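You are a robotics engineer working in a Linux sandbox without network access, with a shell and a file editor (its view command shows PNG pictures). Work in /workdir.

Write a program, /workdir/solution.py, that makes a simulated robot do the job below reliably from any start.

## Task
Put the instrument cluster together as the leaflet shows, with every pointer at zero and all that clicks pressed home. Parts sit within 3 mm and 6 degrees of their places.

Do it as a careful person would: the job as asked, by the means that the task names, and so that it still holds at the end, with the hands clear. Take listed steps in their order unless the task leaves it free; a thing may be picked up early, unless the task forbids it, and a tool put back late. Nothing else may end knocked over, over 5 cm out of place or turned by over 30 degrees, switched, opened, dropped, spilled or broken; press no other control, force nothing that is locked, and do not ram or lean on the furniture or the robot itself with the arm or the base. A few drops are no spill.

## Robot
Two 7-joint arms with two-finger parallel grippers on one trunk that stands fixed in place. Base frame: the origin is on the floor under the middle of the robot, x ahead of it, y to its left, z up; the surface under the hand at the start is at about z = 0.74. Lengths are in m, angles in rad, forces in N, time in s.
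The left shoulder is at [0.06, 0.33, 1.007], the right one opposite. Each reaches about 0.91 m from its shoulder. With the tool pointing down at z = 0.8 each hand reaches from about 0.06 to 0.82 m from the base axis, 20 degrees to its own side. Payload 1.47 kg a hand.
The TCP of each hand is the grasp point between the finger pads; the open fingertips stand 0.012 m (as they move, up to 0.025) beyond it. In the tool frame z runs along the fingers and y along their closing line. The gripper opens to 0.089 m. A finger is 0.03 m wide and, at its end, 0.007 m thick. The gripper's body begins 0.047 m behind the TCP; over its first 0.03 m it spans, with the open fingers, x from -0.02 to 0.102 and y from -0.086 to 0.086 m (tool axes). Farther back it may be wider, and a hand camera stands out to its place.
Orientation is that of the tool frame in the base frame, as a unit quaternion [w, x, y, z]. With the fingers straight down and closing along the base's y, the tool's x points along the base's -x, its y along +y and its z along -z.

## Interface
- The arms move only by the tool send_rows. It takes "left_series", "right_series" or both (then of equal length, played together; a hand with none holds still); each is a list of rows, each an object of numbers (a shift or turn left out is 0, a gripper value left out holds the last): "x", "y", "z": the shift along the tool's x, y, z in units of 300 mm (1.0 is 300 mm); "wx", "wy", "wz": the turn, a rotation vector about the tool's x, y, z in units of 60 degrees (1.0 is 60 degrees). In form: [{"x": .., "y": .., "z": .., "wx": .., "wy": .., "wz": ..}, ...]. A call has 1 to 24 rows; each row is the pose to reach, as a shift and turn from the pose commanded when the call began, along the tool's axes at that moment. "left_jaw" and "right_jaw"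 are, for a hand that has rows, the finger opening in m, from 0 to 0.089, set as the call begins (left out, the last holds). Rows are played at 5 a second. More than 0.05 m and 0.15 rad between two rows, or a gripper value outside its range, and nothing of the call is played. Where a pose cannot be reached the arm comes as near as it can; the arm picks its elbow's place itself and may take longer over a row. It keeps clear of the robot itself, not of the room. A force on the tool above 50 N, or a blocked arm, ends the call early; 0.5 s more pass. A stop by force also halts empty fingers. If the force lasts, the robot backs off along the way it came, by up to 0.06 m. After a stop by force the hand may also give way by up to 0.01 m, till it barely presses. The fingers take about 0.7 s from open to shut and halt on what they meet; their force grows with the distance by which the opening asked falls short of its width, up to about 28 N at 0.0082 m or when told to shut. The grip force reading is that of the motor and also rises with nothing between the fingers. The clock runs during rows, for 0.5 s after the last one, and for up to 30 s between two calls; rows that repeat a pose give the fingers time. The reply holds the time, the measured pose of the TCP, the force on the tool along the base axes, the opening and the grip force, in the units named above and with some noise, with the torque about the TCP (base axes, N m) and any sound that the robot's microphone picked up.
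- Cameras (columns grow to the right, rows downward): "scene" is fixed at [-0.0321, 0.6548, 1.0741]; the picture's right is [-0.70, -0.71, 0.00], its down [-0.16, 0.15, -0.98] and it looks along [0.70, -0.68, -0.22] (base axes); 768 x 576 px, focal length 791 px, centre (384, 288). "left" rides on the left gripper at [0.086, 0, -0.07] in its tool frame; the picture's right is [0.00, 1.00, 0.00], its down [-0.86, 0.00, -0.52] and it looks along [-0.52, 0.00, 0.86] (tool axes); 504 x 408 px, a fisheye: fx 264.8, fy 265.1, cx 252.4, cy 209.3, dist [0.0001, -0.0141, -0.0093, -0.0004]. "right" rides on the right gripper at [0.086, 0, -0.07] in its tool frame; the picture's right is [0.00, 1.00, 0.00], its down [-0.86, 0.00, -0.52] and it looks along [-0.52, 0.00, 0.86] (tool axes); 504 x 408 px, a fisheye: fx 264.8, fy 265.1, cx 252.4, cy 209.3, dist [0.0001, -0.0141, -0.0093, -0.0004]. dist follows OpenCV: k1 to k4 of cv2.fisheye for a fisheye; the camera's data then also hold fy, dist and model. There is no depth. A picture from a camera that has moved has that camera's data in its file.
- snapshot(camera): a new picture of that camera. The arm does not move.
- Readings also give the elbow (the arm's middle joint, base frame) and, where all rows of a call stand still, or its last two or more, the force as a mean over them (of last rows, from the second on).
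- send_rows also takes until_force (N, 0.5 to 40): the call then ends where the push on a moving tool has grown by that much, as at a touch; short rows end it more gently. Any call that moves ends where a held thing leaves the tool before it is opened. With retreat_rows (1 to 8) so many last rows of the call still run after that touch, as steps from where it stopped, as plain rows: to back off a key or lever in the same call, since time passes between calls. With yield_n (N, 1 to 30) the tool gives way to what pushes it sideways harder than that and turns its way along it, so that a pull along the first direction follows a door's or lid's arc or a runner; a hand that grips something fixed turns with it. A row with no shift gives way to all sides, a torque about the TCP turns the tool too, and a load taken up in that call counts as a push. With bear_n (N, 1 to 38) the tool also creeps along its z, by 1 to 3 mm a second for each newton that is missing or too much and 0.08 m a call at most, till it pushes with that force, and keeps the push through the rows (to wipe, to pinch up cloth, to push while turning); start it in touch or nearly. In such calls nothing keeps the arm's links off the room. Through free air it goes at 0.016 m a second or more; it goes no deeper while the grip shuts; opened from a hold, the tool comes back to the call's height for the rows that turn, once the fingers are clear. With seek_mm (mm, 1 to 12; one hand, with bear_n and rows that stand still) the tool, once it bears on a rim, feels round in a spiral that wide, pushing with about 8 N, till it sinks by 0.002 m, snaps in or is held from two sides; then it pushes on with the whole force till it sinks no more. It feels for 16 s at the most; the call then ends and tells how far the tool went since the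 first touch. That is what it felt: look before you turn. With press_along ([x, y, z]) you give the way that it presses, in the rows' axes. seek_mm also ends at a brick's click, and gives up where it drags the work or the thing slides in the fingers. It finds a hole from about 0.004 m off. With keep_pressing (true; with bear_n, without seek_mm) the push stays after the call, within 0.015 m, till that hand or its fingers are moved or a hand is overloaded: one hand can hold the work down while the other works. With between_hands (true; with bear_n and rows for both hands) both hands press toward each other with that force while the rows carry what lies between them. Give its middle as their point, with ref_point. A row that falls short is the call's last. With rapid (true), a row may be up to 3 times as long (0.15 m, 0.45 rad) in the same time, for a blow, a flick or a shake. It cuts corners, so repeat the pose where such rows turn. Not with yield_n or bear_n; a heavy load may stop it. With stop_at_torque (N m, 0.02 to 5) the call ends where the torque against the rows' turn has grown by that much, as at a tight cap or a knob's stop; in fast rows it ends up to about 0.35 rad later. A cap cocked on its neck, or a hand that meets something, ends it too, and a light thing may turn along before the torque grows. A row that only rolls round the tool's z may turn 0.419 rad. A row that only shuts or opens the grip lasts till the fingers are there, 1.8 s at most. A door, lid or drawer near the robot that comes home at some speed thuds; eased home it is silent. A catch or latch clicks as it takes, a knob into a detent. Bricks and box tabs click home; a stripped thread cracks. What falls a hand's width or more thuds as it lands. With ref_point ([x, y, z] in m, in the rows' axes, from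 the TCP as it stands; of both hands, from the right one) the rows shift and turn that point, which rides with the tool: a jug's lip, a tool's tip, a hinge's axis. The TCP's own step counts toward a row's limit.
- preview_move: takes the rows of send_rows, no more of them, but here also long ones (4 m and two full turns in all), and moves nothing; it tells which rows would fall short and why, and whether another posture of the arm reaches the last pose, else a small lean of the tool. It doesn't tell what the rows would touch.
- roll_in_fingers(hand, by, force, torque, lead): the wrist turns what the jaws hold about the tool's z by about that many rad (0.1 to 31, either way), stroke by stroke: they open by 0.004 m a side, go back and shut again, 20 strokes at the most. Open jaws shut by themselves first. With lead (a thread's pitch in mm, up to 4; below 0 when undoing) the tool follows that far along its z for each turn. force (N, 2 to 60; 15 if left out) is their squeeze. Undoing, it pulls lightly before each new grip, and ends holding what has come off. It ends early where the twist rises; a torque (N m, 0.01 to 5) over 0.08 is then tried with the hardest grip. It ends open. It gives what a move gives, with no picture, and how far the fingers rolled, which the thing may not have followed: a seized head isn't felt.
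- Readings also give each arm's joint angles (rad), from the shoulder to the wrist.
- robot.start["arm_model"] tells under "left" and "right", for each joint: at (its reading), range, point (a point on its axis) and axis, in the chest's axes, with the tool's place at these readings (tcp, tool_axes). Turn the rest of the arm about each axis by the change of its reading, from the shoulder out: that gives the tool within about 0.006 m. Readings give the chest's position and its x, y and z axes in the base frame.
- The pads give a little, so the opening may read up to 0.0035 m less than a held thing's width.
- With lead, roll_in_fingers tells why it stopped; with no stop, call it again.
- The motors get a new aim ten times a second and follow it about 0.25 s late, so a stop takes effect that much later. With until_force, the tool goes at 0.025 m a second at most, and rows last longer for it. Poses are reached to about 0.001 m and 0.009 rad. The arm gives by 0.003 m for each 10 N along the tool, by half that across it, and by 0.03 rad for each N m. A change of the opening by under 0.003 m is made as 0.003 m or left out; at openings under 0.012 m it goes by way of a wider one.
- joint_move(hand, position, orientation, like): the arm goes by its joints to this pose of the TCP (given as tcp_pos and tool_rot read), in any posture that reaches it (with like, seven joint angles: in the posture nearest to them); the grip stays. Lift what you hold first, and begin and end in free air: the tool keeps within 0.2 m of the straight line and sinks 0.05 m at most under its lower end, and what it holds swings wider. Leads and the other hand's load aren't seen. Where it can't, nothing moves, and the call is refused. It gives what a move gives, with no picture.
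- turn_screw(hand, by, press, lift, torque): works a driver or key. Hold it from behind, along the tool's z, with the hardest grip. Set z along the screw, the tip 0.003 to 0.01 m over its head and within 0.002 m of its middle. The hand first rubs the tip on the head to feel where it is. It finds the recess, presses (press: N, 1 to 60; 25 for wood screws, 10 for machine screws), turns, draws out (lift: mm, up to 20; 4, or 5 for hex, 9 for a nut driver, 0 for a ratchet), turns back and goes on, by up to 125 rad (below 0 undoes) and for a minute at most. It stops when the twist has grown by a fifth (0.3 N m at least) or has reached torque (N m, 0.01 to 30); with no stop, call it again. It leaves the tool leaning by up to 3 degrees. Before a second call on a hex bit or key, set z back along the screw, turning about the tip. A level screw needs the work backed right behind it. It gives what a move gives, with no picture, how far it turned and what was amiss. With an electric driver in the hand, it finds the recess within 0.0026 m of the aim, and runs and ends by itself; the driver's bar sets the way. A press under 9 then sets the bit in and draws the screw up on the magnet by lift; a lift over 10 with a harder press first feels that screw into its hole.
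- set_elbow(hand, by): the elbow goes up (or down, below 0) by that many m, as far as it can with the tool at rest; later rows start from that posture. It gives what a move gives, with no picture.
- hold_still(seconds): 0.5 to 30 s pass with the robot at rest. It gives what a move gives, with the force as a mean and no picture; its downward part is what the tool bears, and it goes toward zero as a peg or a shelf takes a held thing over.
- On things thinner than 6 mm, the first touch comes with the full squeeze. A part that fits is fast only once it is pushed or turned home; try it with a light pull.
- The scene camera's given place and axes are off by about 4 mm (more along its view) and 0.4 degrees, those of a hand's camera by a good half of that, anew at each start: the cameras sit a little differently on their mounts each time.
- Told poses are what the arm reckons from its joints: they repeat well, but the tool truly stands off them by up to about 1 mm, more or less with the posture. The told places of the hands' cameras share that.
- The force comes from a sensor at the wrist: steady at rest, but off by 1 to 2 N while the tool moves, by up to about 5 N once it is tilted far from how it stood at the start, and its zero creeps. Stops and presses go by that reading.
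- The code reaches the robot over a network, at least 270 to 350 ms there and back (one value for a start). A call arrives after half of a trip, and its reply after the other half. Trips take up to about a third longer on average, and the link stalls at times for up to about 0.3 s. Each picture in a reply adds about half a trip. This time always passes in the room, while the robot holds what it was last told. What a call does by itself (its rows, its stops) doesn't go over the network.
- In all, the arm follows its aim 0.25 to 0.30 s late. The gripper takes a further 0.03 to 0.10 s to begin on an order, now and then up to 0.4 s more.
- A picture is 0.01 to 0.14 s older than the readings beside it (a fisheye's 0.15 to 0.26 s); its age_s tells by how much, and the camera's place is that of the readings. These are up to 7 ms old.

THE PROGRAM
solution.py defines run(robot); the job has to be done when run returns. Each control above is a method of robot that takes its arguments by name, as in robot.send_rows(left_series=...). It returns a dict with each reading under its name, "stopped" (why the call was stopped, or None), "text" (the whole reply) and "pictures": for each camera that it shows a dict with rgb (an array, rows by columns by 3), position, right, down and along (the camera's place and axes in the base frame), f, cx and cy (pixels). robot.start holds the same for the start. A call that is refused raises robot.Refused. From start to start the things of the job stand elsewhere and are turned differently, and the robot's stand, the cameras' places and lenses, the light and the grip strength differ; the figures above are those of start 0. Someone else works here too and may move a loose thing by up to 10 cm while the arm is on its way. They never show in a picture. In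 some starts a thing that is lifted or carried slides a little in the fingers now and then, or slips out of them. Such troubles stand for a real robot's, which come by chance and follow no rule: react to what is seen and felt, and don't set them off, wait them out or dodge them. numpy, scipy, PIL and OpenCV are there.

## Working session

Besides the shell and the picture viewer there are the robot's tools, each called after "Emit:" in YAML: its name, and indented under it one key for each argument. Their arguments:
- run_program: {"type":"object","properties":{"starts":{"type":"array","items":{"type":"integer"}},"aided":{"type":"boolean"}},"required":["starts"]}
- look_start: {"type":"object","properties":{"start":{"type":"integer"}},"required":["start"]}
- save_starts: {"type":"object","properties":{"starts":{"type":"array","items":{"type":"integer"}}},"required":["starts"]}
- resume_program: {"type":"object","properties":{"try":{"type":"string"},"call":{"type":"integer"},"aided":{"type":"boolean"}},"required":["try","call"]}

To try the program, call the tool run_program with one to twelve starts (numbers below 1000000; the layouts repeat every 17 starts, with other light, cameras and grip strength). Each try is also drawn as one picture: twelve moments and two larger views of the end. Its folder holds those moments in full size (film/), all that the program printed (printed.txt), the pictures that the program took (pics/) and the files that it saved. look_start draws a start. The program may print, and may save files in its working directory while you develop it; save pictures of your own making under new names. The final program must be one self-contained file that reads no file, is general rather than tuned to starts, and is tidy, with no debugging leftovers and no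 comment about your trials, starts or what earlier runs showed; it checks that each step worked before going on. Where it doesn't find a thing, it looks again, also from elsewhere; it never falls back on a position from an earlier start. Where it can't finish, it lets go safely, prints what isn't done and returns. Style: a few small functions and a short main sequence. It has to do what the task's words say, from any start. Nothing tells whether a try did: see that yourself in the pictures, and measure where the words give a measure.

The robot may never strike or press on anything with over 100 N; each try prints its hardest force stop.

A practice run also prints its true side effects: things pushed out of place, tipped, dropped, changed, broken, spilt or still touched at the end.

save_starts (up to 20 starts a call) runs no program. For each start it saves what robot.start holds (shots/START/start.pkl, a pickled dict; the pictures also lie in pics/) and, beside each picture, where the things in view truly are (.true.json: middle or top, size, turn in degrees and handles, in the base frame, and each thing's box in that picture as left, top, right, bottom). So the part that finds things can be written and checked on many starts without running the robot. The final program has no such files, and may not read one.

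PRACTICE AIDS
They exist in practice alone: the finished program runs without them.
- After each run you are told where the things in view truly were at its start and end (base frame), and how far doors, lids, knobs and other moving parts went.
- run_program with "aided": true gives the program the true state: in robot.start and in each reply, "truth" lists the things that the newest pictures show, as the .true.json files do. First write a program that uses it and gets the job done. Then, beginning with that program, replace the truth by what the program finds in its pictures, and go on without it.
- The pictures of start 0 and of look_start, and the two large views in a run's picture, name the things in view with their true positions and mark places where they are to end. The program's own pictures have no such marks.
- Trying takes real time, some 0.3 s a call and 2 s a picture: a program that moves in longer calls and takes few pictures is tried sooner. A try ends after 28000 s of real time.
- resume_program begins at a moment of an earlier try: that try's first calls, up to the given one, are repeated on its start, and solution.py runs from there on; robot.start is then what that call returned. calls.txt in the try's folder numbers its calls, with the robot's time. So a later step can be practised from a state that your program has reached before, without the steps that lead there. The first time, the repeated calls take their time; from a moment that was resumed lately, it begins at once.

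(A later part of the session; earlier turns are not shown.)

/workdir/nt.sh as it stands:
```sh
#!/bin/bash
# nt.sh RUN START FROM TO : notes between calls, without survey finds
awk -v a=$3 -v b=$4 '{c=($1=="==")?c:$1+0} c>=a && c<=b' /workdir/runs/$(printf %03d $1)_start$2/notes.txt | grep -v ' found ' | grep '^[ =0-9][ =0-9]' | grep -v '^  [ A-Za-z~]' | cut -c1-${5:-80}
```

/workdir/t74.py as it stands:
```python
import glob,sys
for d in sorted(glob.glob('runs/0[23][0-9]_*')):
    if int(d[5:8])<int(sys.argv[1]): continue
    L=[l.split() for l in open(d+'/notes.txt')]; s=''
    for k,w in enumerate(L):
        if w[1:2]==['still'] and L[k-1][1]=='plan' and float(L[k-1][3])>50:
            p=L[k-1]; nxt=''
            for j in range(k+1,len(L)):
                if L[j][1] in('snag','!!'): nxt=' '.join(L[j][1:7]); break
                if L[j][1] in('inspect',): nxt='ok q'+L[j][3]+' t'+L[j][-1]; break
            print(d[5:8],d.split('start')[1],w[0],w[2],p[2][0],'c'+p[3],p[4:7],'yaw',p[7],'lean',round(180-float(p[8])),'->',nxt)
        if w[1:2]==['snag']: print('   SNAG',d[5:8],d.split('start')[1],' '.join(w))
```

Emit:
run_program:
  starts: [68,50,76,55,58,60,62,65,61,71,86,70]
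  aided: true

```text
start 68: the program ran to its end; ended at 1699 s after 909 calls; force stops 0; side effects: none; picture: runs/033_start68/film.png
truly, at the start (base frame, m): cluster circuit board middle [0.653, -0.08, 0.786], turned -90.0 degrees; dial plate middle [0.653, 0.205, 0.763], turned -90.0 degrees; blue dial lamp middle [0.532, 0.091, 0.754], turned -98.0 degrees; blue dial lamp middle [0.73, 0.202, 0.746], turned -60.0 degrees; blue dial lamp middle [0.734, 0.271, 0.746], turned -10.0 degrees; mileage display middle [0.534, 0.339, 0.756], turned 18.0 degrees; long orange pointer middle [0.494, 0.129, 0.759], turned -90.0 degrees; long orange pointer middle [0.494, 0.237, 0.759], turned -90.0 degrees; short orange pointer middle [0.5, 0.177, 0.759], turned -90.0 degrees; short orange pointer middle [0.5, 0.285, 0.759], turned -90.0 degrees; black cluster hood middle [0.487, -0.408, 0.759], turned -96.0 degrees; clear cluster lens middle [0.634, -0.424, 0.763], turned -96.0 degrees; red trip button middle [0.42, -0.009, 0.754], turned -32.0 degrees; cluster housing middle [0.503, -0.08, 0.763], turned -90.0 degrees; wide blue kit board middle [0.565, 0.058, 0.75], turned -90.0 degrees; small blue kit board middle [0.554, -0.415, 0.753], turned -96.0 degrees
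truly, at the end (base frame, m): cluster circuit board middle [0.504, -0.08, 0.782], turned -90.0 degrees; dial plate middle [0.503, -0.08, 0.773], turned -90.0 degrees; mileage display middle [0.471, -0.08, 0.763], turned -90.0 degrees; long orange pointer middle [0.501, -0.119, 0.783], turned -88.0 degrees; long orange pointer middle [0.501, -0.023, 0.783], turned -90.0 degrees; short orange pointer middle [0.498, 0.028, 0.783], turned -87.0 degrees; short orange pointer middle [0.5, -0.182, 0.783], turned -90.0 degrees; black cluster hood middle [0.504, -0.08, 0.784], turned -90.0 degrees; clear cluster lens middle [0.504, -0.08, 0.792], turned -90.0 degrees; red trip button middle [0.468, -0.188, 0.807], turned -142.0 degrees; small blue kit board middle [0.554, -0.415, 0.753], turned -96.0 degrees
328 lamp: the lamp slipped
379 lamp: the lamp is no longer there
909 The cluster is put together.
909 cpu 272

start 50: the program ran to its end; ended at 1262 s after 732 calls; force stops 0; side effects: none; picture: runs/033_start50/film.png
truly, at the start (base frame, m): cluster circuit board middle [0.603, -0.03, 0.786], turned -90.0 degrees; dial plate middle [0.64, 0.34, 0.759], turned -174.0 degrees; blue dial lamp middle [0.404, 0.333, 0.754], turned 139.0 degrees; blue dial lamp middle [0.361, 0.148, 0.754], turned 90.0 degrees; blue dial lamp middle [0.392, 0.212, 0.754], turned -167.0 degrees; blue dial lamp middle [0.688, 0.175, 0.746], turned -50.0 degrees; mileage display middle [0.484, 0.381, 0.756], turned -123.0 degrees; long orange pointer middle [0.444, 0.179, 0.759], turned -90.0 degrees; long orange pointer middle [0.444, 0.287, 0.759], turned -90.0 degrees; short orange pointer middle [0.45, 0.227, 0.759], turned -90.0 degrees; short orange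 pointer middle [0.45, 0.335, 0.759], turned -90.0 degrees; black cluster hood middle [0.446, -0.439, 0.759], turned 108.0 degrees; clear cluster lens middle [0.623, -0.366, 0.763], turned -90.0 degrees; red trip button middle [0.365, 0.26, 0.754], turned 55.0 degrees; wide blue kit board middle [0.515, 0.108, 0.75], turned -90.0 degrees; cluster housing middle [0.453, -0.03, 0.763], turned -90.0 degrees
truly, at the end (base frame, m): cluster circuit board middle [0.453, -0.031, 0.782], turned -90.0 degrees; dial plate middle [0.453, -0.031, 0.773], turned -90.0 degrees; mileage display middle [0.42, -0.031, 0.763], turned -91.0 degrees; long orange pointer middle [0.451, -0.07, 0.783], turned -90.0 degrees; long orange pointer middle [0.45, 0.026, 0.783], turned -88.0 degrees; short orange pointer middle [0.448, 0.077, 0.783], turned -91.0 degrees; short orange pointer middle [0.449, -0.133, 0.783], turned -91.0 degrees; black cluster hood middle [0.453, -0.03, 0.784], turned 90.0 degrees; clear cluster lens middle [0.453, -0.03, 0.792], turned -90.0 degrees; red trip button middle [0.418, -0.139, 0.807], turned 4.0 degrees; small blue kit board middle [0.543, -0.367, 0.753], turned -90.0 degrees
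732 The cluster is put together.
732 cpu 153

start 76: the program ran to its end; ended at 1372 s after 759 calls; force stops 0; side effects: none; picture: runs/033_start76/film.png
truly, at the start (base frame, m): cluster circuit board middle [0.603, -0.03, 0.786], turned -90.0 degrees; dial plate middle [0.626, 0.279, 0.759], turned 77.0 degrees; blue dial lamp middle [0.391, 0.218, 0.754], turned 70.0 degrees; blue dial lamp middle [0.378, 0.084, 0.754], turned 21.0 degrees; blue dial lamp middle [0.566, 0.116, 0.754], turned -78.0 degrees; blue dial lamp middle [0.481, 0.293, 0.755], turned 151.0 degrees; mileage display middle [0.37, 0.354, 0.756], turned 145.0 degrees; long orange pointer middle [0.444, 0.179, 0.759], turned -90.0 degrees; long orange pointer middle [0.444, 0.287, 0.759], turned -90.0 degrees; short orange pointer middle [0.45, 0.227, 0.759], turned -90.0 degrees; short orange pointer middle [0.45, 0.335, 0.759], turned -90.0 degrees; black cluster hood middle [0.385, -0.37, 0.759], turned 85.0 degrees; clear cluster lens middle [0.607, -0.379, 0.763], turned -95.0 degrees; red trip button middle [0.364, 0.265, 0.754], turned -31.0 degrees; cluster housing middle [0.453, -0.03, 0.763], turned -90.0 degrees; wide blue kit board middle [0.515, 0.108, 0.75], turned -90.0 degrees
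truly, at the end (base frame, m): cluster circuit board middle [0.453, -0.031, 0.782], turned -90.0 degrees; dial plate middle [0.453, -0.031, 0.773], turned -90.0 degrees; mileage display middle [0.42, -0.031, 0.763], turned -90.0 degrees; long orange pointer middle [0.451, -0.07, 0.783], turned -92.0 degrees; long orange pointer middle [0.45, 0.026, 0.783], turned -90.0 degrees; short orange pointer middle [0.449, -0.133, 0.783], turned -90.0 degrees; black cluster hood middle [0.453, -0.03, 0.784], turned 90.0 degrees; clear cluster lens middle [0.453, -0.03, 0.792], turned -90.0 degrees; red trip button middle [0.418, -0.139, 0.807], turned -125.0 degrees; small blue kit board middle [0.527, -0.372, 0.753], turned -95.0 degrees; return label middle [0.7, 0.71, 0.815], turned -90.0 degrees; label feeder middle [0.726, 0.71, 0.777], turned -90.0 degrees
759 The cluster is put together.
759 cpu 168

start 55: the program ran to its end; ended at 1589 s after 944 calls; force stops 0; side effects: none; picture: runs/033_start55/film.png
truly, at the start (base frame, m): cluster circuit board middle [0.703, 0.02, 0.786], turned -90.0 degrees; dial plate middle [0.703, 0.305, 0.763], turned -90.0 degrees; blue dial lamp middle [0.476, 0.053, 0.754], turned -38.0 degrees; blue dial lamp middle [0.478, 0.093, 0.754], turned -58.0 degrees; blue dial lamp middle [0.485, 0.311, 0.754], turned -98.0 degrees; blue dial lamp middle [0.798, 0.331, 0.746], turned -56.0 degrees; mileage display middle [0.474, 0.391, 0.756], turned 120.0 degrees; long orange pointer middle [0.544, 0.229, 0.759], turned -90.0 degrees; long orange pointer middle [0.544, 0.337, 0.759], turned -90.0 degrees; short orange pointer middle [0.55, 0.277, 0.759], turned -90.0 degrees; short orange pointer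 middle [0.55, 0.385, 0.759], turned -90.0 degrees; black cluster hood middle [0.543, -0.327, 0.759], turned -81.0 degrees; clear cluster lens middle [0.69, -0.305, 0.763], turned -81.0 degrees; red trip button middle [0.619, 0.177, 0.754], turned 83.0 degrees; cluster housing middle [0.553, 0.02, 0.763], turned -90.0 degrees; wide blue kit board middle [0.615, 0.158, 0.75], turned -90.0 degrees
truly, at the end (base frame, m): cluster circuit board middle [0.554, 0.02, 0.782], turned -90.0 degrees; dial plate middle [0.554, 0.02, 0.773], turned -90.0 degrees; mileage display middle [0.521, 0.02, 0.763], turned -91.0 degrees; long orange pointer middle [0.551, -0.02, 0.783], turned -89.0 degrees; long orange pointer middle [0.551, 0.076, 0.783], turned -89.0 degrees; short orange pointer middle [0.549, 0.127, 0.783], turned -93.0 degrees; short orange pointer middle [0.549, -0.083, 0.783], turned -90.0 degrees; black cluster hood middle [0.553, 0.02, 0.784], turned -90.0 degrees; clear cluster lens middle [0.553, 0.02, 0.792], turned -90.0 degrees; red trip button middle [0.518, -0.088, 0.807], turned -7.0 degrees; small blue kit board middle [0.611, -0.317, 0.753], turned -81.0 degrees
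611 pointer: the short pointer did not go in
944 The cluster is put together.
944 cpu 175

start 58: the program ran to its end; ended at 1317 s after 742 calls; force stops 0; side effects: none; picture: runs/033_start58/film.png
truly, at the start (base frame, m): cluster circuit board middle [0.603, -0.08, 0.786], turned -90.0 degrees; dial plate middle [0.684, 0.259, 0.759], turned 20.0 degrees; blue dial lamp middle [0.372, 0.037, 0.754], turned -124.0 degrees; blue dial lamp middle [0.648, 0.112, 0.754], turned -91.0 degrees; blue dial lamp middle [0.37, 0.085, 0.754], turned -8.0 degrees; blue dial lamp middle [0.413, 0.289, 0.754], turned 3.0 degrees; mileage display middle [0.465, 0.349, 0.754], turned -112.0 degrees; long orange pointer middle [0.444, 0.129, 0.759], turned -90.0 degrees; long orange pointer middle [0.444, 0.237, 0.759], turned -90.0 degrees; short orange pointer middle [0.45, 0.177, 0.759], turned -90.0 degrees; short orange pointer middle [0.45, 0.285, 0.759], turned -90.0 degrees; black cluster hood middle [0.424, -0.519, 0.759], turned 88.0 degrees; clear cluster lens middle [0.593, -0.403, 0.763], turned -81.0 degrees; red trip button middle [0.494, 0.102, 0.754], turned 171.0 degrees; wide blue kit board middle [0.515, 0.058, 0.75], turned -90.0 degrees; cluster housing middle [0.453, -0.08, 0.763], turned -90.0 degrees
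truly, at the end (base frame, m): cluster circuit board middle [0.453, -0.081, 0.782], turned -90.0 degrees; dial plate middle [0.453, -0.081, 0.773], turned -90.0 degrees; mileage display middle [0.42, -0.081, 0.763], turned -90.0 degrees; long orange pointer middle [0.45, -0.12, 0.783], turned -89.0 degrees; long orange pointer middle [0.45, -0.024, 0.783], turned -90.0 degrees; short orange pointer middle [0.448, 0.027, 0.783], turned -91.0 degrees; short orange pointer middle [0.448, -0.183, 0.783], turned -90.0 degrees; black cluster hood middle [0.453, -0.08, 0.784], turned 90.0 degrees; clear cluster lens middle [0.453, -0.08, 0.792], turned -90.0 degrees; red trip button middle [0.417, -0.189, 0.807], turned 80.0 degrees; small blue kit board middle [0.514, -0.416, 0.753], turned -81.0 degrees; return label middle [0.7, 0.66, 0.815], turned -90.0 degrees; label feeder middle [0.726, 0.66, 0.777], turned -90.0 degrees; red tape gun middle [0.638, 0.811, 0.769], turned 0.0 degrees
742 The cluster is put together.
742 cpu 152

start 60: the program ran to its end; ended at 1574 s after 828 calls; force stops 0; side effects: none; picture: runs/033_start60/film.png
truly, at the start (base frame, m): cluster circuit board middle [0.653, -0.08, 0.786], turned -90.0 degrees; dial plate middle [0.653, 0.205, 0.763], turned -90.0 degrees; blue dial lamp middle [0.734, 0.101, 0.746], turned -128.0 degrees; blue dial lamp middle [0.43, 0.086, 0.754], turned -29.0 degrees; blue dial lamp middle [0.747, 0.042, 0.746], turned -18.0 degrees; blue dial lamp middle [0.734, 0.131, 0.746], turned -4.0 degrees; mileage display middle [0.448, 0.354, 0.748], turned 173.0 degrees; long orange pointer middle [0.494, 0.129, 0.759], turned -90.0 degrees; long orange pointer middle [0.494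, 0.237, 0.759], turned -90.0 degrees; short orange pointer middle [0.5, 0.177, 0.759], turned -90.0 degrees; short orange pointer middle [0.5, 0.285, 0.759], turned -90.0 degrees; black cluster hood middle [0.479, -0.436, 0.759], turned 99.0 degrees; clear cluster lens middle [0.655, -0.405, 0.763], turned -94.0 degrees; red trip button middle [0.427, -0.004, 0.754], turned -1.0 degrees; cluster housing middle [0.503, -0.08, 0.763], turned -90.0 degrees; wide blue kit board middle [0.565, 0.058, 0.75], turned -90.0 degrees
truly, at the end (base frame, m): cluster circuit board middle [0.503, -0.079, 0.782], turned -90.0 degrees; dial plate middle [0.503, -0.079, 0.773], turned -90.0 degrees; mileage display middle [0.47, -0.079, 0.763], turned -90.0 degrees; long orange pointer middle [0.5, -0.118, 0.783], turned -90.0 degrees; long orange pointer middle [0.501, -0.022, 0.783], turned -90.0 degrees; short orange pointer middle [0.499, 0.029, 0.783], turned -90.0 degrees; short orange pointer middle [0.498, -0.181, 0.783], turned -90.0 degrees; black cluster hood middle [0.503, -0.079, 0.784], turned 90.0 degrees; clear cluster lens middle [0.503, -0.079, 0.792], turned -90.0 degrees; red trip button middle [0.467, -0.187, 0.807], turned -111.0 degrees; small blue kit board middle [0.575, -0.4, 0.753], turned -94.0 degrees
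328 lamp: the lamp is no longer there
828 The cluster is put together.
828 cpu 209

start 62: the program ran to its end; ended at 1267 s after 702 calls; force stops 0; side effects: none; picture: runs/033_start62/film.png
truly, at the start (base frame, m): cluster circuit board middle [0.653, 0.02, 0.786], turned -90.0 degrees; dial plate middle [0.657, 0.387, 0.759], turned 105.0 degrees; blue dial lamp middle [0.515, 0.169, 0.754], turned -94.0 degrees; blue dial lamp middle [0.424, 0.325, 0.754], turned 1.0 degrees; blue dial lamp middle [0.748, 0.131, 0.746], turned 61.0 degrees; blue dial lamp middle [0.439, 0.371, 0.754], turned 40.0 degrees; mileage display middle [0.412, 0.424, 0.756], turned 141.0 degrees; long orange pointer middle [0.494, 0.229, 0.759], turned -90.0 degrees; long orange pointer middle [0.494, 0.337, 0.759], turned -90.0 degrees; short orange pointer middle [0.5, 0.277, 0.759], turned -90.0 degrees; short orange pointer middle [0.5, 0.385, 0.759], turned -90.0 degrees; black cluster hood middle [0.516, -0.286, 0.759], turned -90.0 degrees; clear cluster lens middle [0.664, -0.286, 0.763], turned -90.0 degrees; red trip button middle [0.734, 0.226, 0.746], turned 169.0 degrees; cluster housing middle [0.503, 0.02, 0.763], turned -90.0 degrees; small blue kit board middle [0.584, -0.286, 0.753], turned -90.0 degrees
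truly, at the end (base frame, m): cluster circuit board middle [0.503, 0.021, 0.782], turned -90.0 degrees; dial plate middle [0.503, 0.021, 0.773], turned -90.0 degrees; mileage display middle [0.47, 0.021, 0.763], turned -91.0 degrees; long orange pointer middle [0.5, -0.019, 0.783], turned -89.0 degrees; long orange pointer middle [0.5, 0.077, 0.783], turned -90.0 degrees; short orange pointer middle [0.499, 0.128, 0.783], turned -90.0 degrees; short orange pointer middle [0.498, -0.081, 0.783], turned -92.0 degrees; black cluster hood middle [0.503, 0.02, 0.784], turned -90.0 degrees; clear cluster lens middle [0.503, 0.02, 0.792], turned -90.0 degrees; red trip button middle [0.467, -0.087, 0.807], turned 80.0 degrees; small blue kit board middle [0.584, -0.286, 0.753], turned -90.0 degrees; wide blue kit board middle [0.565, 0.158, 0.75], turned -90.0 degrees
702 The cluster is put together.
702 cpu 142

start 65: the program ran to its end; ended at 1823 s after 1021 calls; force stops 0; side effects: none; picture: runs/033_start65/film.png
truly, at the start (base frame, m): cluster circuit board middle [0.753, -0.03, 0.786], turned -90.0 degrees; dial plate middle [0.753, 0.255, 0.763], turned -90.0 degrees; blue dial lamp middle [0.869, 0.189, 0.746], turned -82.0 degrees; blue dial lamp middle [0.513, 0.222, 0.754], turned -38.0 degrees; blue dial lamp middle [0.841, 0.054, 0.746], turned 172.0 degrees; blue dial lamp middle [0.707, 0.212, 0.754], turned -171.0 degrees; mileage display middle [0.629, 0.39, 0.756], turned 86.0 degrees; long orange pointer middle [0.594, 0.179, 0.759], turned -90.0 degrees; long orange pointer middle [0.594, 0.287, 0.759], turned -90.0 degrees; short orange pointer middle [0.6, 0.227, 0.759], turned -90.0 degrees; short orange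 pointer middle [0.6, 0.335, 0.759], turned -90.0 degrees; black cluster hood middle [0.614, -0.398, 0.759], turned 101.0 degrees; clear cluster lens middle [0.75, -0.373, 0.763], turned -84.0 degrees; red trip button middle [0.555, 0.329, 0.754], turned 96.0 degrees; wide blue kit board middle [0.665, 0.108, 0.75], turned -90.0 degrees; cluster housing middle [0.603, -0.03, 0.763], turned -90.0 degrees
truly, at the end (base frame, m): cluster circuit board middle [0.603, -0.029, 0.782], turned -90.0 degrees; dial plate middle [0.603, -0.029, 0.773], turned -90.0 degrees; mileage display middle [0.57, -0.029, 0.763], turned -90.0 degrees; long orange pointer middle [0.6, -0.069, 0.783], turned -89.0 degrees; long orange pointer middle [0.6, 0.028, 0.783], turned -91.0 degrees; short orange pointer middle [0.599, -0.132, 0.783], turned -90.0 degrees; short orange pointer middle [0.597, 0.078, 0.783], turned -91.0 degrees; black cluster hood middle [0.603, -0.029, 0.784], turned 90.0 degrees; clear cluster lens middle [0.603, -0.029, 0.792], turned -90.0 degrees; red trip button middle [0.567, -0.137, 0.807], turned 6.0 degrees; small blue kit board middle [0.67, -0.381, 0.753], turned -84.0 degrees
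888 lens: the lens is not between the hands
1021 The cluster is put together.
1021 cpu 422

start 61: the program ran to its end; ended at 1280 s after 744 calls; force stops 0; side effects: none; picture: runs/033_start61/film.png
truly, at the start (base frame, m): cluster circuit board middle [0.703, 0.07, 0.786], turned -90.0 degrees; dial plate middle [0.764, 0.42, 0.759], turned -173.0 degrees; blue dial lamp middle [0.795, 0.326, 0.746], turned 28.0 degrees; blue dial lamp middle [0.792, 0.243, 0.746], turned -12.0 degrees; blue dial lamp middle [0.794, 0.187, 0.746], turned 93.0 degrees; blue dial lamp middle [0.634, 0.28, 0.754], turned -75.0 degrees; mileage display middle [0.605, 0.45, 0.76], turned -90.0 degrees; long orange pointer middle [0.544, 0.279, 0.759], turned -90.0 degrees; long orange pointer middle [0.544, 0.387, 0.759], turned -90.0 degrees; short orange pointer middle [0.55, 0.327, 0.759], turned -90.0 degrees; short orange pointer middle [0.55, 0.435, 0.759], turned -90.0 degrees; black cluster hood middle [0.528, -0.28, 0.759], turned 107.0 degrees; clear cluster lens middle [0.71, -0.246, 0.763], turned -86.0 degrees; red trip button middle [0.451, 0.365, 0.746], turned 125.0 degrees; cluster housing middle [0.553, 0.07, 0.763], turned -90.0 degrees; small blue kit board middle [0.63, -0.251, 0.753], turned -86.0 degrees
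truly, at the end (base frame, m): cluster circuit board middle [0.553, 0.07, 0.782], turned -90.0 degrees; dial plate middle [0.553, 0.07, 0.773], turned -90.0 degrees; mileage display middle [0.52, 0.07, 0.763], turned -89.0 degrees; long orange pointer middle [0.551, 0.03, 0.783], turned -89.0 degrees; long orange pointer middle [0.551, 0.126, 0.783], turned -90.0 degrees; short orange pointer middle [0.548, 0.177, 0.783], turned -89.0 degrees; short orange pointer middle [0.549, -0.033, 0.783], turned -89.0 degrees; black cluster hood middle [0.553, 0.07, 0.784], turned 90.0 degrees; clear cluster lens middle [0.553, 0.07, 0.792], turned -90.0 degrees; red trip button middle [0.518, -0.038, 0.807], turned 35.0 degrees; small blue kit board middle [0.63, -0.251, 0.753], turned -86.0 degrees; wide blue kit board middle [0.615, 0.208, 0.75], turned -90.0 degrees
744 The cluster is put together.
744 cpu 154

start 71: the program ran to its end; ended at 1347 s after 770 calls; force stops 0; side effects: none; picture: runs/033_start71/film.png
truly, at the start (base frame, m): cluster circuit board middle [0.603, 0.02, 0.786], turned -90.0 degrees; dial plate middle [0.603, 0.305, 0.763], turned -90.0 degrees; blue dial lamp middle [0.486, 0.197, 0.754], turned -3.0 degrees; blue dial lamp middle [0.706, 0.236, 0.746], turned -56.0 degrees; blue dial lamp middle [0.534, 0.293, 0.754], turned -40.0 degrees; blue dial lamp middle [0.53, 0.054, 0.754], turned 32.0 degrees; mileage display middle [0.416, 0.402, 0.756], turned -61.0 degrees; long orange pointer middle [0.444, 0.229, 0.759], turned -90.0 degrees; long orange pointer middle [0.444, 0.337, 0.759], turned -90.0 degrees; short orange pointer middle [0.45, 0.277, 0.759], turned -90.0 degrees; short orange pointer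 middle [0.45, 0.385, 0.759], turned -90.0 degrees; black cluster hood middle [0.447, -0.323, 0.759], turned -86.0 degrees; clear cluster lens middle [0.594, -0.313, 0.763], turned -86.0 degrees; red trip button middle [0.68, 0.147, 0.746], turned -93.0 degrees; cluster housing middle [0.453, 0.02, 0.763], turned -90.0 degrees; wide blue kit board middle [0.515, 0.158, 0.75], turned -90.0 degrees
truly, at the end (base frame, m): cluster circuit board middle [0.453, 0.02, 0.782], turned -90.0 degrees; dial plate middle [0.453, 0.02, 0.773], turned -90.0 degrees; mileage display middle [0.42, 0.02, 0.763], turned -90.0 degrees; long orange pointer middle [0.451, -0.019, 0.783], turned -91.0 degrees; long orange pointer middle [0.451, 0.077, 0.783], turned -90.0 degrees; short orange pointer middle [0.449, -0.082, 0.783], turned -90.0 degrees; short orange pointer middle [0.449, 0.128, 0.783], turned -90.0 degrees; black cluster hood middle [0.453, 0.02, 0.784], turned -90.0 degrees; clear cluster lens middle [0.453, 0.02, 0.792], turned -90.0 degrees; red trip button middle [0.417, -0.088, 0.807], turned 177.0 degrees; small blue kit board middle [0.514, -0.319, 0.753], turned -86.0 degrees; wide blue kit board middle [0.515, 0.158, 0.75], turned -90.0 degrees; return label middle [0.7, 0.76, 0.815], turned -90.0 degrees
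770 The cluster is put together.
770 cpu 164

start 86: the program ran to its end; ended at 1511 s after 826 calls; force stops 0; side effects: none; picture: runs/033_start86/film.png
truly, at the start (base frame, m): cluster circuit board middle [0.653, 0.02, 0.786], turned -90.0 degrees; dial plate middle [0.727, 0.319, 0.759], turned 1.0 degrees; blue dial lamp middle [0.553, 0.2, 0.754], turned 11.0 degrees; blue dial lamp middle [0.528, 0.296, 0.754], turned -91.0 degrees; blue dial lamp middle [0.446, 0.245, 0.754], turned -42.0 degrees; blue dial lamp middle [0.413, 0.266, 0.754], turned -146.0 degrees; mileage display middle [0.601, 0.409, 0.756], turned -105.0 degrees; long orange pointer middle [0.494, 0.229, 0.759], turned -90.0 degrees; long orange pointer middle [0.494, 0.337, 0.759], turned -90.0 degrees; short orange pointer middle [0.5, 0.277, 0.759], turned -90.0 degrees; short orange pointer middle [0.5, 0.385, 0.759], turned -90.0 degrees; black cluster hood middle [0.504, -0.302, 0.759], turned -97.0 degrees; clear cluster lens middle [0.651, -0.32, 0.763], turned -97.0 degrees; red trip button middle [0.404, 0.079, 0.746], turned 120.0 degrees; cluster housing middle [0.503, 0.02, 0.763], turned -90.0 degrees; wide blue kit board middle [0.565, 0.158, 0.75], turned -90.0 degrees
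truly, at the end (base frame, m): cluster circuit board middle [0.504, 0.02, 0.782], turned -90.0 degrees; dial plate middle [0.504, 0.02, 0.773], turned -90.0 degrees; mileage display middle [0.471, 0.02, 0.763], turned -91.0 degrees; long orange pointer middle [0.501, -0.019, 0.783], turned -90.0 degrees; long orange pointer middle [0.501, 0.077, 0.783], turned -90.0 degrees; short orange pointer middle [0.499, 0.128, 0.783], turned -89.0 degrees; short orange pointer middle [0.499, -0.082, 0.783], turned -89.0 degrees; black cluster hood middle [0.503, 0.02, 0.784], turned -90.0 degrees; clear cluster lens middle [0.503, 0.02, 0.792], turned -90.0 degrees; red trip button middle [0.468, -0.088, 0.807], turned 50.0 degrees; small blue kit board middle [0.572, -0.311, 0.753], turned -97.0 degrees; wide blue kit board middle [0.565, 0.158, 0.75], turned -90.0 degrees
826 The cluster is put together.
826 cpu 160

start 70: the program ran to its end; ended at 1361 s after 750 calls; force stops 0; side effects: none; picture: runs/033_start70/film.png
truly, at the start (base frame, m): cluster circuit board middle [0.703, -0.03, 0.786], turned -90.0 degrees; dial plate middle [0.749, 0.304, 0.759], turned 15.0 degrees; blue dial lamp middle [0.581, 0.306, 0.754], turned -21.0 degrees; blue dial lamp middle [0.481, 0.053, 0.754], turned -37.0 degrees; blue dial lamp middle [0.484, 0.154, 0.754], turned -111.0 degrees; blue dial lamp middle [0.427, 0.248, 0.746], turned -124.0 degrees; mileage display middle [0.505, 0.379, 0.756], turned -51.0 degrees; long orange pointer middle [0.544, 0.179, 0.759], turned -90.0 degrees; long orange pointer middle [0.544, 0.287, 0.759], turned -90.0 degrees; short orange pointer middle [0.55, 0.227, 0.759], turned -90.0 degrees; short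 orange pointer middle [0.55, 0.335, 0.759], turned -90.0 degrees; black cluster hood middle [0.545, -0.377, 0.759], turned -80.0 degrees; clear cluster lens middle [0.691, -0.351, 0.763], turned -80.0 degrees; red trip button middle [0.627, 0.141, 0.754], turned 156.0 degrees; cluster housing middle [0.553, -0.03, 0.763], turned -90.0 degrees; wide blue kit board middle [0.615, 0.108, 0.75], turned -90.0 degrees
truly, at the end (base frame, m): cluster circuit board middle [0.553, -0.029, 0.782], turned -90.0 degrees; dial plate middle [0.553, -0.029, 0.773], turned -90.0 degrees; mileage display middle [0.52, -0.029, 0.763], turned -90.0 degrees; long orange pointer middle [0.551, -0.068, 0.783], turned -91.0 degrees; long orange pointer middle [0.551, 0.028, 0.783], turned -90.0 degrees; short orange pointer middle [0.548, -0.131, 0.783], turned -90.0 degrees; short orange pointer middle [0.549, 0.079, 0.783], turned -90.0 degrees; black cluster hood middle [0.553, -0.029, 0.784], turned -90.0 degrees; clear cluster lens middle [0.553, -0.029, 0.792], turned -90.0 degrees; red trip button middle [0.517, -0.137, 0.807], turned 66.0 degrees; small blue kit board middle [0.612, -0.365, 0.753], turned -80.0 degrees
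750 The cluster is put together.
750 cpu 149
```

```bash
cd /workdir; grep -H ' test ' runs/033_*/notes.txt | cut -c1-110; python3 t74.py 33 | grep -v '> ok'; echo; ./nt.sh 33 68 290 470 | grep -v 'plan None' | head -70; echo ======; ./nt.sh 33 55 570 720 | head -80
```

```text
runs/033_start65/notes.txt: 99 test circuit board 0.00 602.1 -30.4 784 -0.1 179.9
runs/033_start65/notes.txt:616 test dial plate 0.00 601.7 -28.9 801.2 0.1 179.7
runs/033_start65/notes.txt:835 test hood 0.00 551.6 -28.8 820.9 -0.1 179.8
runs/033_start65/notes.txt:844 test hood 0.00 653.9 -29.1 820.7 0 179.7
runs/033_start68/notes.txt: 97 test circuit board 0.00 500.1 -79.8 783.6 0.2 179.2
runs/033_start68/notes.txt:582 test dial plate 0.00 504.7 -79.2 800.9 -0.2 179.3
runs/033_start68/notes.txt:800 test hood 0.00 450.8 -80.1 820.1 0.1 179.3
runs/033_start68/notes.txt:809 test hood 0.00 555 -78.6 820 0.1 179.8
runs/033_start70/notes.txt: 97 test circuit board 0.00 552 -29.9 783.6 0.2 179.5
runs/033_start70/notes.txt:436 test dial plate 0.00 551.7 -28.5 801.2 0 179.3
runs/033_start70/notes.txt:642 test hood 0.00 501.8 -29.4 820.6 0 179.7
runs/033_start70/notes.txt:651 test hood 0.00 606.2 -28.5 820.4 0.3 179.8
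runs/033_start86/notes.txt: 97 test circuit board 0.00 502.8 20.4 784 0.1 178.9
runs/033_start86/notes.txt:480 test dial plate 0.00 501.8 20.5 801.4 0.2 179.4
runs/033_start86/notes.txt:717 test hood 0.00 452.2 20.5 820.8 0 179.9
runs/033_start86/notes.txt:726 test hood 0.00 555 20.6 820.8 0.1 179.8
   SNAG 033 58 325 snag lamp 9.90 0 0.2 0 0.2 0 0.3
033 68 321 lamp l c66.77 ['739.3', '153.7', '768'] yaw -9.7 lean 0 -> !! lamp: the lamp slipped

292 inspect lamp 0.79 730.4 159.4 745.2 -28.8 90
292 plan left 66.29 739.4 153.4 767.9 -9.7 180
292 plan left 10.07 683.1 206 797.6 0.2 170.4
292 plan left 10.07 683.1 206 797.6 0.2 170.4
298 inspect dial plate 0.87 653.1 205.7 767.3 -89.9 0.1
298 plan left 10.07 683.2 205.8 797.4 0.1 170
302 still dial plate 0.82 0.2 0.4 -0.4 0 0 0.1
313 plan left 66.29 739.4 153.4 767.9 -9.7 180
319 inspect lamp 0.80 730.4 159.5 745.4 -29.3 90
319 plan left 66.77 739.3 153.7 768 -9.7 180
321 still lamp 0.60 0.3 0 -0.3 0 0.7 0
326 plan left 1.25 440.3 163.8 775.4 109.8 180
326 plan left 2.98 422.1 153.7 774.8 0 180
328 !! lamp: the lamp slipped
330 plan left 1.25 440.3 163.8 775.4 109.8 180
== lamp (call 337, cpu 148)
365 plan left 2.98 422.1 153.7 774.8 0 180
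365 plan left 2.98 422.1 153.7 774.8 0 180
371 inspect lamp 0.20 441 151.6 753.5 86.1 90
371 plan left 2.98 440.6 180.5 776.1 -94.4 180
375 still lamp 0.04 0 0 0.1 0 0 0
379 inspect lamp 0.04 439.8 161.7 754.4 -2.6 90
379 !! lamp: the lamp is no longer there
== lamp (call 383, cpu 198)
413 plan left 57.24 449.3 92.1 774.6 -56 180
413 plan left 57.24 449.3 92.1 774.6 -56 180
419 inspect lamp 0.71 446.1 95.6 753.5 37.9 90
419 plan left 57.77 448.7 92 775.9 -50.8 180
421 still lamp 0.59 -0.5 0 0.2 0 0.7 0
426 plan left 1.25 444.4 153.7 775.4 0 180
426 plan left 2.98 422.1 153.7 774.8 0 180
432 plan left 2.98 422.1 153.7 774.8 0 180
438 inspect lamp 0.77 439 153.7 753.6 89.8 90
438 plan left 2.98 421.7 153.4 775.9 0.8 180
440 still lamp 0.70 -0.1 0 0.3 0 0.7 0
456 hand-over lamp 0.74 -1.5 -0.2 -0.1 0 0 0
465 plan right 1.35 478.7 -4.9 786.2 150.4 180
468 in hand lamp 0.51 0.1 -0.1 0.1 0 0 0
468 remeasure circuit board 0.88 0.5 -0.5 0.2 0 0 -0.2
======
571 on  3.70 -0.4 -0.8 -3.9 -0.1 -0.2 0
571 over  3.90 0.4 0.4 3.9 0.1 -0.2 0
575 on  4.60 -0.2 0.4 -4.5 -0.1 -0.2 0
575 over  4.50 0.7 -0.6 4.5 0.1 -0.2 0
579 on  3.90 -0.5 -0.6 -3.8 0 0.1 0
579 over  3.80 0.5 0.5 3.8 0 0.1 0
583 on  5.50 -0.5 0.8 -5.3 0 0.1 0
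583 over  5.30 -0.3 0.1 5.3 0 0.1 0
587 on  5.90 0.3 0.2 -5.7 0 0.1 0
587 over  5.70 -1.2 -0.6 5.7 0 0.1 0
591 on  4.80 0.1 -0.8 -4.5 -0.4 0 0
591 over  4.50 -0.2 0.5 4.5 0.4 0 0
595 on  4.80 -0.2 0.3 -4.9 -0.1 -0.1 0
595 over  4.90 0.1 -0.7 4.9 0.2 -0.1 0
599 on  4.40 0 -0.2 -4.6 -0.1 -0.1 0
599 over  4.60 0 1 4.6 0.2 -0.1 0
603 on  6.00 0.5 0.2 -6 0.4 0 0
603 over  6.00 -1 -1 6 -0.4 0 0
607 on  4.10 0.4 0 -3.6 0 -0.1 0
607 over  3.60 1 -0.1 3.6 0 -0.1 0
611 on  5.30 -0.4 0.2 -5.3 0 -0.1 0
611 over  5.30 -0.7 0.5 5.3 0 -0.1 0
611 !! pointer: the short pointer did not go in
613 plan left 1.25 551.4 176.4 779.1 -86.9 180
== pointer (call 621, cpu 145)
651 plan left 1.25 551.4 178.1 777.3 -87.6 180
657 inspect short pointer 0.77 552.1 176.7 756.5 91.8 0
657 plan left 1.25 552.7 176.4 777.1 -85.2 180
659 still short pointer 0.70 0.3 0.8 0 0 0 -1.5
668 in hand short pointer 0.65 -1 -0.4 0.1 0 0 2.2
668 remeasure dial plate 0.57 0.4 0.4 -0.4 0 0 0.1
671 touch short pointer -1.05 550.3 119.4 811.7 -43 180
675 on  4.00 -0.2 -0.3 -3.9 0 0 0.1
675 over  3.90 0.2 -0.3 3.9 0 0 -0.1
679 on  3.40 -0.9 -0.4 -3.6 0 0 0.1
679 over  3.60 0.8 -0.1 3.6 0 0 -0.1
683 on  4.10 -0.4 -0.2 -4 0 0 0.1
683 over  4.00 0.2 0 4 0 0 -0.1
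687 on  3.90 -0.4 -0.1 -4.1 0 -0.1 -0.2
687 over  4.10 0.2 0.1 4.1 0 -0.1 0.2
691 on  5.40 0.6 0 -5.4 0 -0.1 -0.3
691 over  5.40 -1.1 0.1 5.4 0 -0.1 0.3
695 on  3.90 -0.4 -0.3 -3.9 0 -0.1 0.2
695 over  3.90 0 -0.1 3.9 0 -0.1 -0.2
699 on  4.60 0.3 -0.4 -4.8 0 -0.1 0.2
699 over  4.80 -0.5 0.1 4.8 0 -0.1 -0.2
703 on  5.40 0.2 -0.2 -4.9 0 0.1 -0.3
703 over  4.90 -0.3 0.5 4.9 0 0.1 0.3
707 on  4.00 -0.4 0.2 -4.1 -0.1 0 0.2
707 over  4.10 0.1 -0.5 4.1 0.1 0 -0.2
711 on  3.00 -0.5 -0.6 -3.3 0 0 -0.1
711 over  3.30 0.8 0.2 3.3 0 0 0.1
715 on  4.40 -0.5 0.2 -4.4 0 0 -0.1
715 over  4.40 0 -0.5 4.4 0 0 0.1
719 on  5.40 1 -0.1 -5.4 0 0 -0.1
719 over  5.40 -0.8 0.7 5.4 0 0 0.1
```

```bash
cd /workdir && ./nt.sh 33 65 850 1021 | head -90; cat t78.py; python3 t78.py 33:68 | head -40
```

```text
854 remeasure hood 0.99 0.4 -0.8 -0.5 0 0 0.1
862 remeasure hood 0.99 -0.1 -0.1 0.4 0 0 0
868 inspect lens 0.58 748.9 -374 766.6 -84.2 0
874 top  -0.42 637.6 -266 776.8 -39.2 149
882 carry 1.8 0.40 748.2 -374.3 766.5 -86.4 0
883 carry 0.8 0.29 749 -374 767.2 -86.5 0
884 carry 0.2 1.34 748.8 -374.1 767.3 -86.4 0
885 carry -1.1 0.04 748.8 -373.7 781.8 -86.4 0
886 carry -1.8 0.20 748.7 -374.5 822 -86.4 0
887 carry -3.3 0.34 727.7 -325.2 822.3 -87.1 0
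888 carry -4.1 0.23 706.6 -275.6 822.1 -87.3 0
888 !! lens: the lens is not between the hands
== lens (call 894, cpu 415)
928 remeasure hood 0.99 0.2 0.1 -0.5 0 0 -0.1
936 remeasure hood 1.00 -0.2 0 0.3 0 0 0.1
942 inspect lens 0.61 748.6 -373.6 766.7 -86.9 0
948 top  -0.28 642.7 -260.4 776.9 -41.9 149
956 carry 1.6 0.30 749 -373.7 767 -88.8 0
957 carry 0.7 0.94 748.1 -373.8 766.1 -88.9 0
958 carry 0.5 2.96 748.1 -373.4 766.2 -89.1 0
959 carry 0.4 3.25 748.7 -373.5 781 -89 0
960 carry 0.3 4.29 748 -373.7 822.1 -89.2 0
961 carry 0.2 4.15 727.3 -323.9 822.2 -89.4 0
962 carry 0.4 3.75 706.2 -274.7 822 -89.4 0
963 carry 0.0 4.79 685.8 -226 821.6 -89.7 0
964 carry 0.3 4.25 664.9 -176.5 821.3 -89.9 0
965 carry 0.2 4.51 644.3 -127.2 821.4 -89.9 0
966 carry 0.2 4.59 622.8 -78.6 822 -89.6 0
967 carry 0.1 5.11 601.8 -29.6 821.4 -90.1 0
968 carry 0.1 4.91 602.1 -29.4 815.2 -89.9 0
969 carry 0.2 4.66 601.8 -29.4 810.7 -89.6 0
970 lens down 0.00 0.6 0.3 8.4 0 0 -0.2
== catches of the lens (call 974, cpu 421)
983 top  2.17 601.8 -29.5 822.1 0.2 180
== button (call 987, cpu 421)
987 plan left 1.25 555.1 329.2 778.4 80 180
996 inspect button 0.90 554.6 328.9 760.3 0 0
996 plan left 1.25 554.6 328.9 778.3 80 180
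998 still button 0.89 0 0.6 0 0 0 0
1003 plan left 1.25 566.2 -136.5 830.6 -10.2 180
1007 in hand button 0.62 -0.4 -0.2 0 0 0 0
1007 remeasure dial plate 0.76 0.4 -0.6 0.3 0 0 0.3
1010 touch button -0.78 565.7 -141.2 838.6 -9.8 179.9
1013 over  1.10 -0.1 0.4 1.1 -0.2 0.4 -0.2
1021 !! The cluster is put together.
1021 !! cpu 422
"truth changes over a run: RUN:START [word]"
from dev import *
last={}
for i,n,kw,d in loadlog(sys.argv[1]):
    for t in d.get('truth') or []:
        if 'centre' not in t or not any(w in t['name'] for w in (sys.argv[2:] or ['lamp','pointer','button','display','dial pl','hood','lens','circuit','housing','board'])): continue
        c=np.array(t['centre'])*1e3; L=last.setdefault(t['name'],[])
        if not any(np.linalg.norm(c-o[0])<1.6 and abs(t.get('tilt',0)-o[1])<8 for o in L):
            L.append((c,t.get('tilt',0)))
            if i>50: print(i,t['name'][:16],c.round(),t.get('yaw'),t.get('tilt'))
73 cluster circuit  [652. -80. 806.] -90.0 0
74 cluster circuit  [653. -79. 874.] -90.0 0
76 cluster circuit  [503. -79. 874.] -90.0 0
77 cluster circuit  [503. -80. 830.] -90.0 0
79 cluster circuit  [503. -80. 812.] -90.0 0
81 cluster circuit  [502. -79. 809.] -90.0 0
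82 cluster circuit  [503. -80. 806.] -90.0 0
83 cluster circuit  [503. -80. 782.] -90.0 0
114 mileage display [534. 339. 776.] 18.0 90
115 mileage display [534. 339. 854.] 18.0 90
116 mileage display [531.  83. 877.] 0.0 30
117 mileage display [531.  83. 851.] 0.0 30
133 mileage display [469. -80. 849.] -91.0 2
134 mileage display [467. -80. 806.] -91.0 2
136 mileage display [469. -85. 775.] -91.0 2
137 mileage display [469. -84. 771.] -91.0 2
138 mileage display [469. -84. 767.] -91.0 2
139 mileage display [470. -80. 772.] -91.0 2
140 mileage display [470. -79. 769.] -91.0 2
141 mileage display [470. -79. 765.] -91.0 2
143 mileage display [470. -79. 763.] -91.0 0
162 blue dial lamp [729. 202. 766.] -100.0 89
163 blue dial lamp [730. 202. 853.] -104.0 90
164 blue dial lamp [443. 154. 852.] 72.0 90
165 blue dial lamp [444. 154. 793.] 72.0 90
166 blue dial lamp [444. 154. 754.] 75.0 90
167 blue dial lamp [446. 156. 754.] 44.0 90
183 blue dial lamp [447. 155. 774.] 42.0 90
184 blue dial lamp [447. 155. 853.] 41.0 90
185 blue dial lamp [532.  83. 881.] 46.0 30
186 blue dial lamp [530.  83. 851.] 45.0 30
202 blue dial lamp [530. -58. 853.] 180.0 0
203 blue dial lamp [530. -58. 806.] 180.0 0
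205 blue dial lamp [526. -54. 774.] 180.0 0
206 blue dial lamp [527. -55. 771.] 180.0 0
207 blue dial lamp [526. -54. 767.] -180.0 0
208 blue dial lamp [529. -59. 772.] -180.0 0
209 blue dial lamp [529. -59. 769.] 180.0 0
210 blue dial lamp [530. -58. 764.] 180.0 1
211 blue dial lamp [529. -59. 763.] 180.0 0Exception ignored on flushing sys.stdout:
BrokenPipeError: [Errno 32] Broken pipe
```

```bash
cd /workdir && ./nt.sh 33 55 490 575 | head -60; ./nt.sh 33 55 719 800 | head -40; grep '==' runs/033_start65/notes.txt; cat t69.py
```

```text
495 needle long pointer 0.68 -0.3 -0.2 0 0 0 0.4
== pointer (call 495, cpu 143)
495 plan left 1.25 552.9 274.8 783 -41.8 180
501 inspect short pointer 0.79 552.9 274.6 761.9 134.4 0
501 plan left 1.25 552.9 274.7 783.2 -44 180
503 still short pointer 0.70 -0.4 0.3 0 0 0 -0.3
512 in hand short pointer 0.61 0.2 -0.1 -0.2 0 0 0.7
512 remeasure dial plate 0.53 0.1 0 -1.3 0 0 -0.1
515 touch short pointer -2.05 550.3 121.9 813.1 -44.4 179.9
519 on  4.20 -0.5 -0.4 -4.3 0 -0.1 0
519 over  4.30 0.5 -0.4 4.3 0 -0.1 0
523 on  4.60 -0.3 -0.2 -4.5 0 -0.1 0
523 over  4.50 0.3 -0.1 4.5 0 -0.1 0
527 on  5.00 -0.2 0 -4.9 0 -0.1 0
527 over  4.90 -0.1 0.1 4.9 0 -0.1 0
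531 on  4.90 -0.2 0.6 -4.7 0 -0.1 0
531 over  4.70 -0.2 0.3 4.7 0 -0.1 0
535 on  5.40 0.2 0.5 -5.6 0.3 0.5 -0.1
535 over  5.60 -0.7 0 5.6 -0.3 0.5 0.1
539 on  5.20 -0.1 0 -5.1 0 -0.3 0.4
539 over  5.10 0 -0.6 5.1 0 -0.3 -0.4
543 on  3.70 -0.1 -0.2 -3.6 0 -0.1 -0.1
543 over  3.60 0.6 0.3 3.6 0 -0.1 0.1
547 on  4.60 -0.1 -0.5 -4.3 0 0.1 0
547 over  4.30 0.1 0.2 4.3 0 0.1 0
551 on  4.90 -0.3 0.5 -5 0 0.1 0
551 over  5.00 -0.2 -0.1 5 0 0.1 0
555 on  4.00 -0.7 -0.4 -4 0 0.1 0
555 over  4.00 0.5 0.5 4 0 0.1 0
559 on  4.70 -0.6 -0.7 -4.2 0 0.1 0
559 over  4.20 0.2 0.2 4.2 0 0.1 0
563 on  5.20 -0.3 0.2 -5.2 0 0.1 0
563 over  5.20 -0.3 -0.5 5.2 0 0.1 0
567 on  5.60 0.3 0 -5.4 0 0.1 0
567 over  5.40 -0.8 0.9 5.4 0 0.1 0
571 on  3.70 -0.4 -0.8 -3.9 -0.1 -0.2 0
571 over  3.90 0.4 0.4 3.9 0.1 -0.2 0
575 on  4.60 -0.2 0.4 -4.5 -0.1 -0.2 0
575 over  4.50 0.7 -0.6 4.5 0.1 -0.2 0
719 on  5.40 1 -0.1 -5.4 0 0 -0.1
719 over  5.40 -0.8 0.7 5.4 0 0 0.1
723 on  4.10 0.3 -0.6 -4.2 0 -0.1 -0.2
723 over  4.20 0 0.2 4.2 0 -0.1 0.2
727 on  4.50 -0.2 -0.9 -4.7 0 0 -0.1
727 over  4.70 0.5 0 4.7 0 0 0.1
731 on  4.80 -0.5 0 -4.5 0 -0.1 -0.2
731 over  4.50 -0.1 -0.6 4.5 0 -0.1 0.2
735 on  4.20 0 0.2 -4.5 0.1 -0.1 0.3
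735 over  4.50 0.3 1 4.5 -0.1 -0.2 -0.3
739 on  5.40 0.4 0.2 -5.4 0 -0.3 -0.1
739 over  5.40 -1.1 -0.4 5.4 0 -0.3 0.1
743 on  5.30 0.5 0 -5.3 0.2 0.4 -0.1
743 over  5.30 -1.3 -1 5.3 -0.2 0.4 0.1
747 on  4.00 0.3 -0.1 -4.1 0.1 0 0
747 over  4.10 0.4 -1.1 4.1 -0.1 0 0
751 on  4.20 -0.4 -0.3 -4.3 0.1 0 0
751 over  4.30 0.2 0.8 4.3 -0.1 0 0
755 on  5.20 0.1 -0.2 -5.3 0.1 0 0
755 over  5.30 -0.5 -1.2 5.3 -0.1 0 0
758 over  1.00 1.2 -0.5 1 -0.1 0 0
761 needle short pointer 0.62 0.5 0.2 0 0 0 -1.9
761 plan left 1.25 551.9 124.3 811.8 -42.9 180
765 top  2.14 551.9 124.3 811.8 -42.9 180
771 needle short pointer 0.62 0.1 0.4 -0.1 0 0 -2.8
== pointer (call 771, cpu 170)
771 plan left 1.25 552.6 382 783.2 -44.3 180
777 inspect short pointer 0.81 553 382.4 762.2 133.6 0
777 plan left 1.25 552.8 382.3 783.2 -46.2 180
779 still short pointer 0.75 -1.7 0 -0.1 0 0 1.4
788 in hand short pointer 0.74 1 0.1 -0.1 0 0 0.1
788 remeasure dial plate 0.46 -0.2 0.2 0.9 0 0 0.1
791 touch short pointer -1.57 549.8 -87.9 813.1 -44.9 179.9
794 over  1.00 -0.1 0.4 1 0 0.1 -0.1
797 needle short pointer 0.58 1.3 0.4 0.2 0 0 -0.7
797 plan left 1.25 551.3 -85 812.8 -44.9 180
== camera check (call 0, cpu 1)
== circuit board (call 52, cpu 110)
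== press pcb (call 91, cpu 112)
== display (call 100, cpu 112)
== lamp (call 149, cpu 117)
== lamp (call 218, cpu 121)
== lamp (call 286, cpu 127)
== lamp (call 356, cpu 131)
== dial plate (call 566, cpu 404)
== press dial (call 606, cpu 406)
== pointer (call 617, cpu 406)
== pointer (call 657, cpu 408)
== pointer (call 693, cpu 410)
== pointer (call 742, cpu 411)
== hood (call 788, cpu 413)
== press hood (call 829, cpu 414)
== lens (call 845, cpu 414)
== lens (call 894, cpu 415)
== catches of the lens (call 974, cpu 421)
== button (call 987, cpu 421)
import glob,sys
from geo import *
for d in sorted(glob.glob('runs/0[23][089]_*')):
    if int(d[5:8])<28: continue
    L=[l.split() for l in open(d+'/notes.txt')]; s=''
    for k,w in enumerate(L):
        if w[1:2]==['touch'] and 'pointer' in w:
            ov=[]; j=k+1
            while L[j][1]=='over': ov.append(L[j][2]); j+=1
            nd=L[j]
            s+=' | %s t%s o%s'%(w[2][0],w[4][:4],','.join(o[:3] for o in ov))+(' n%s,%s z%s a%s'%(nd[5],nd[6],nd[7],nd[-1]) if nd[1]=='needle' else ' XX')
    if s: print(d[5:8],d.split('start')[1],s)
```

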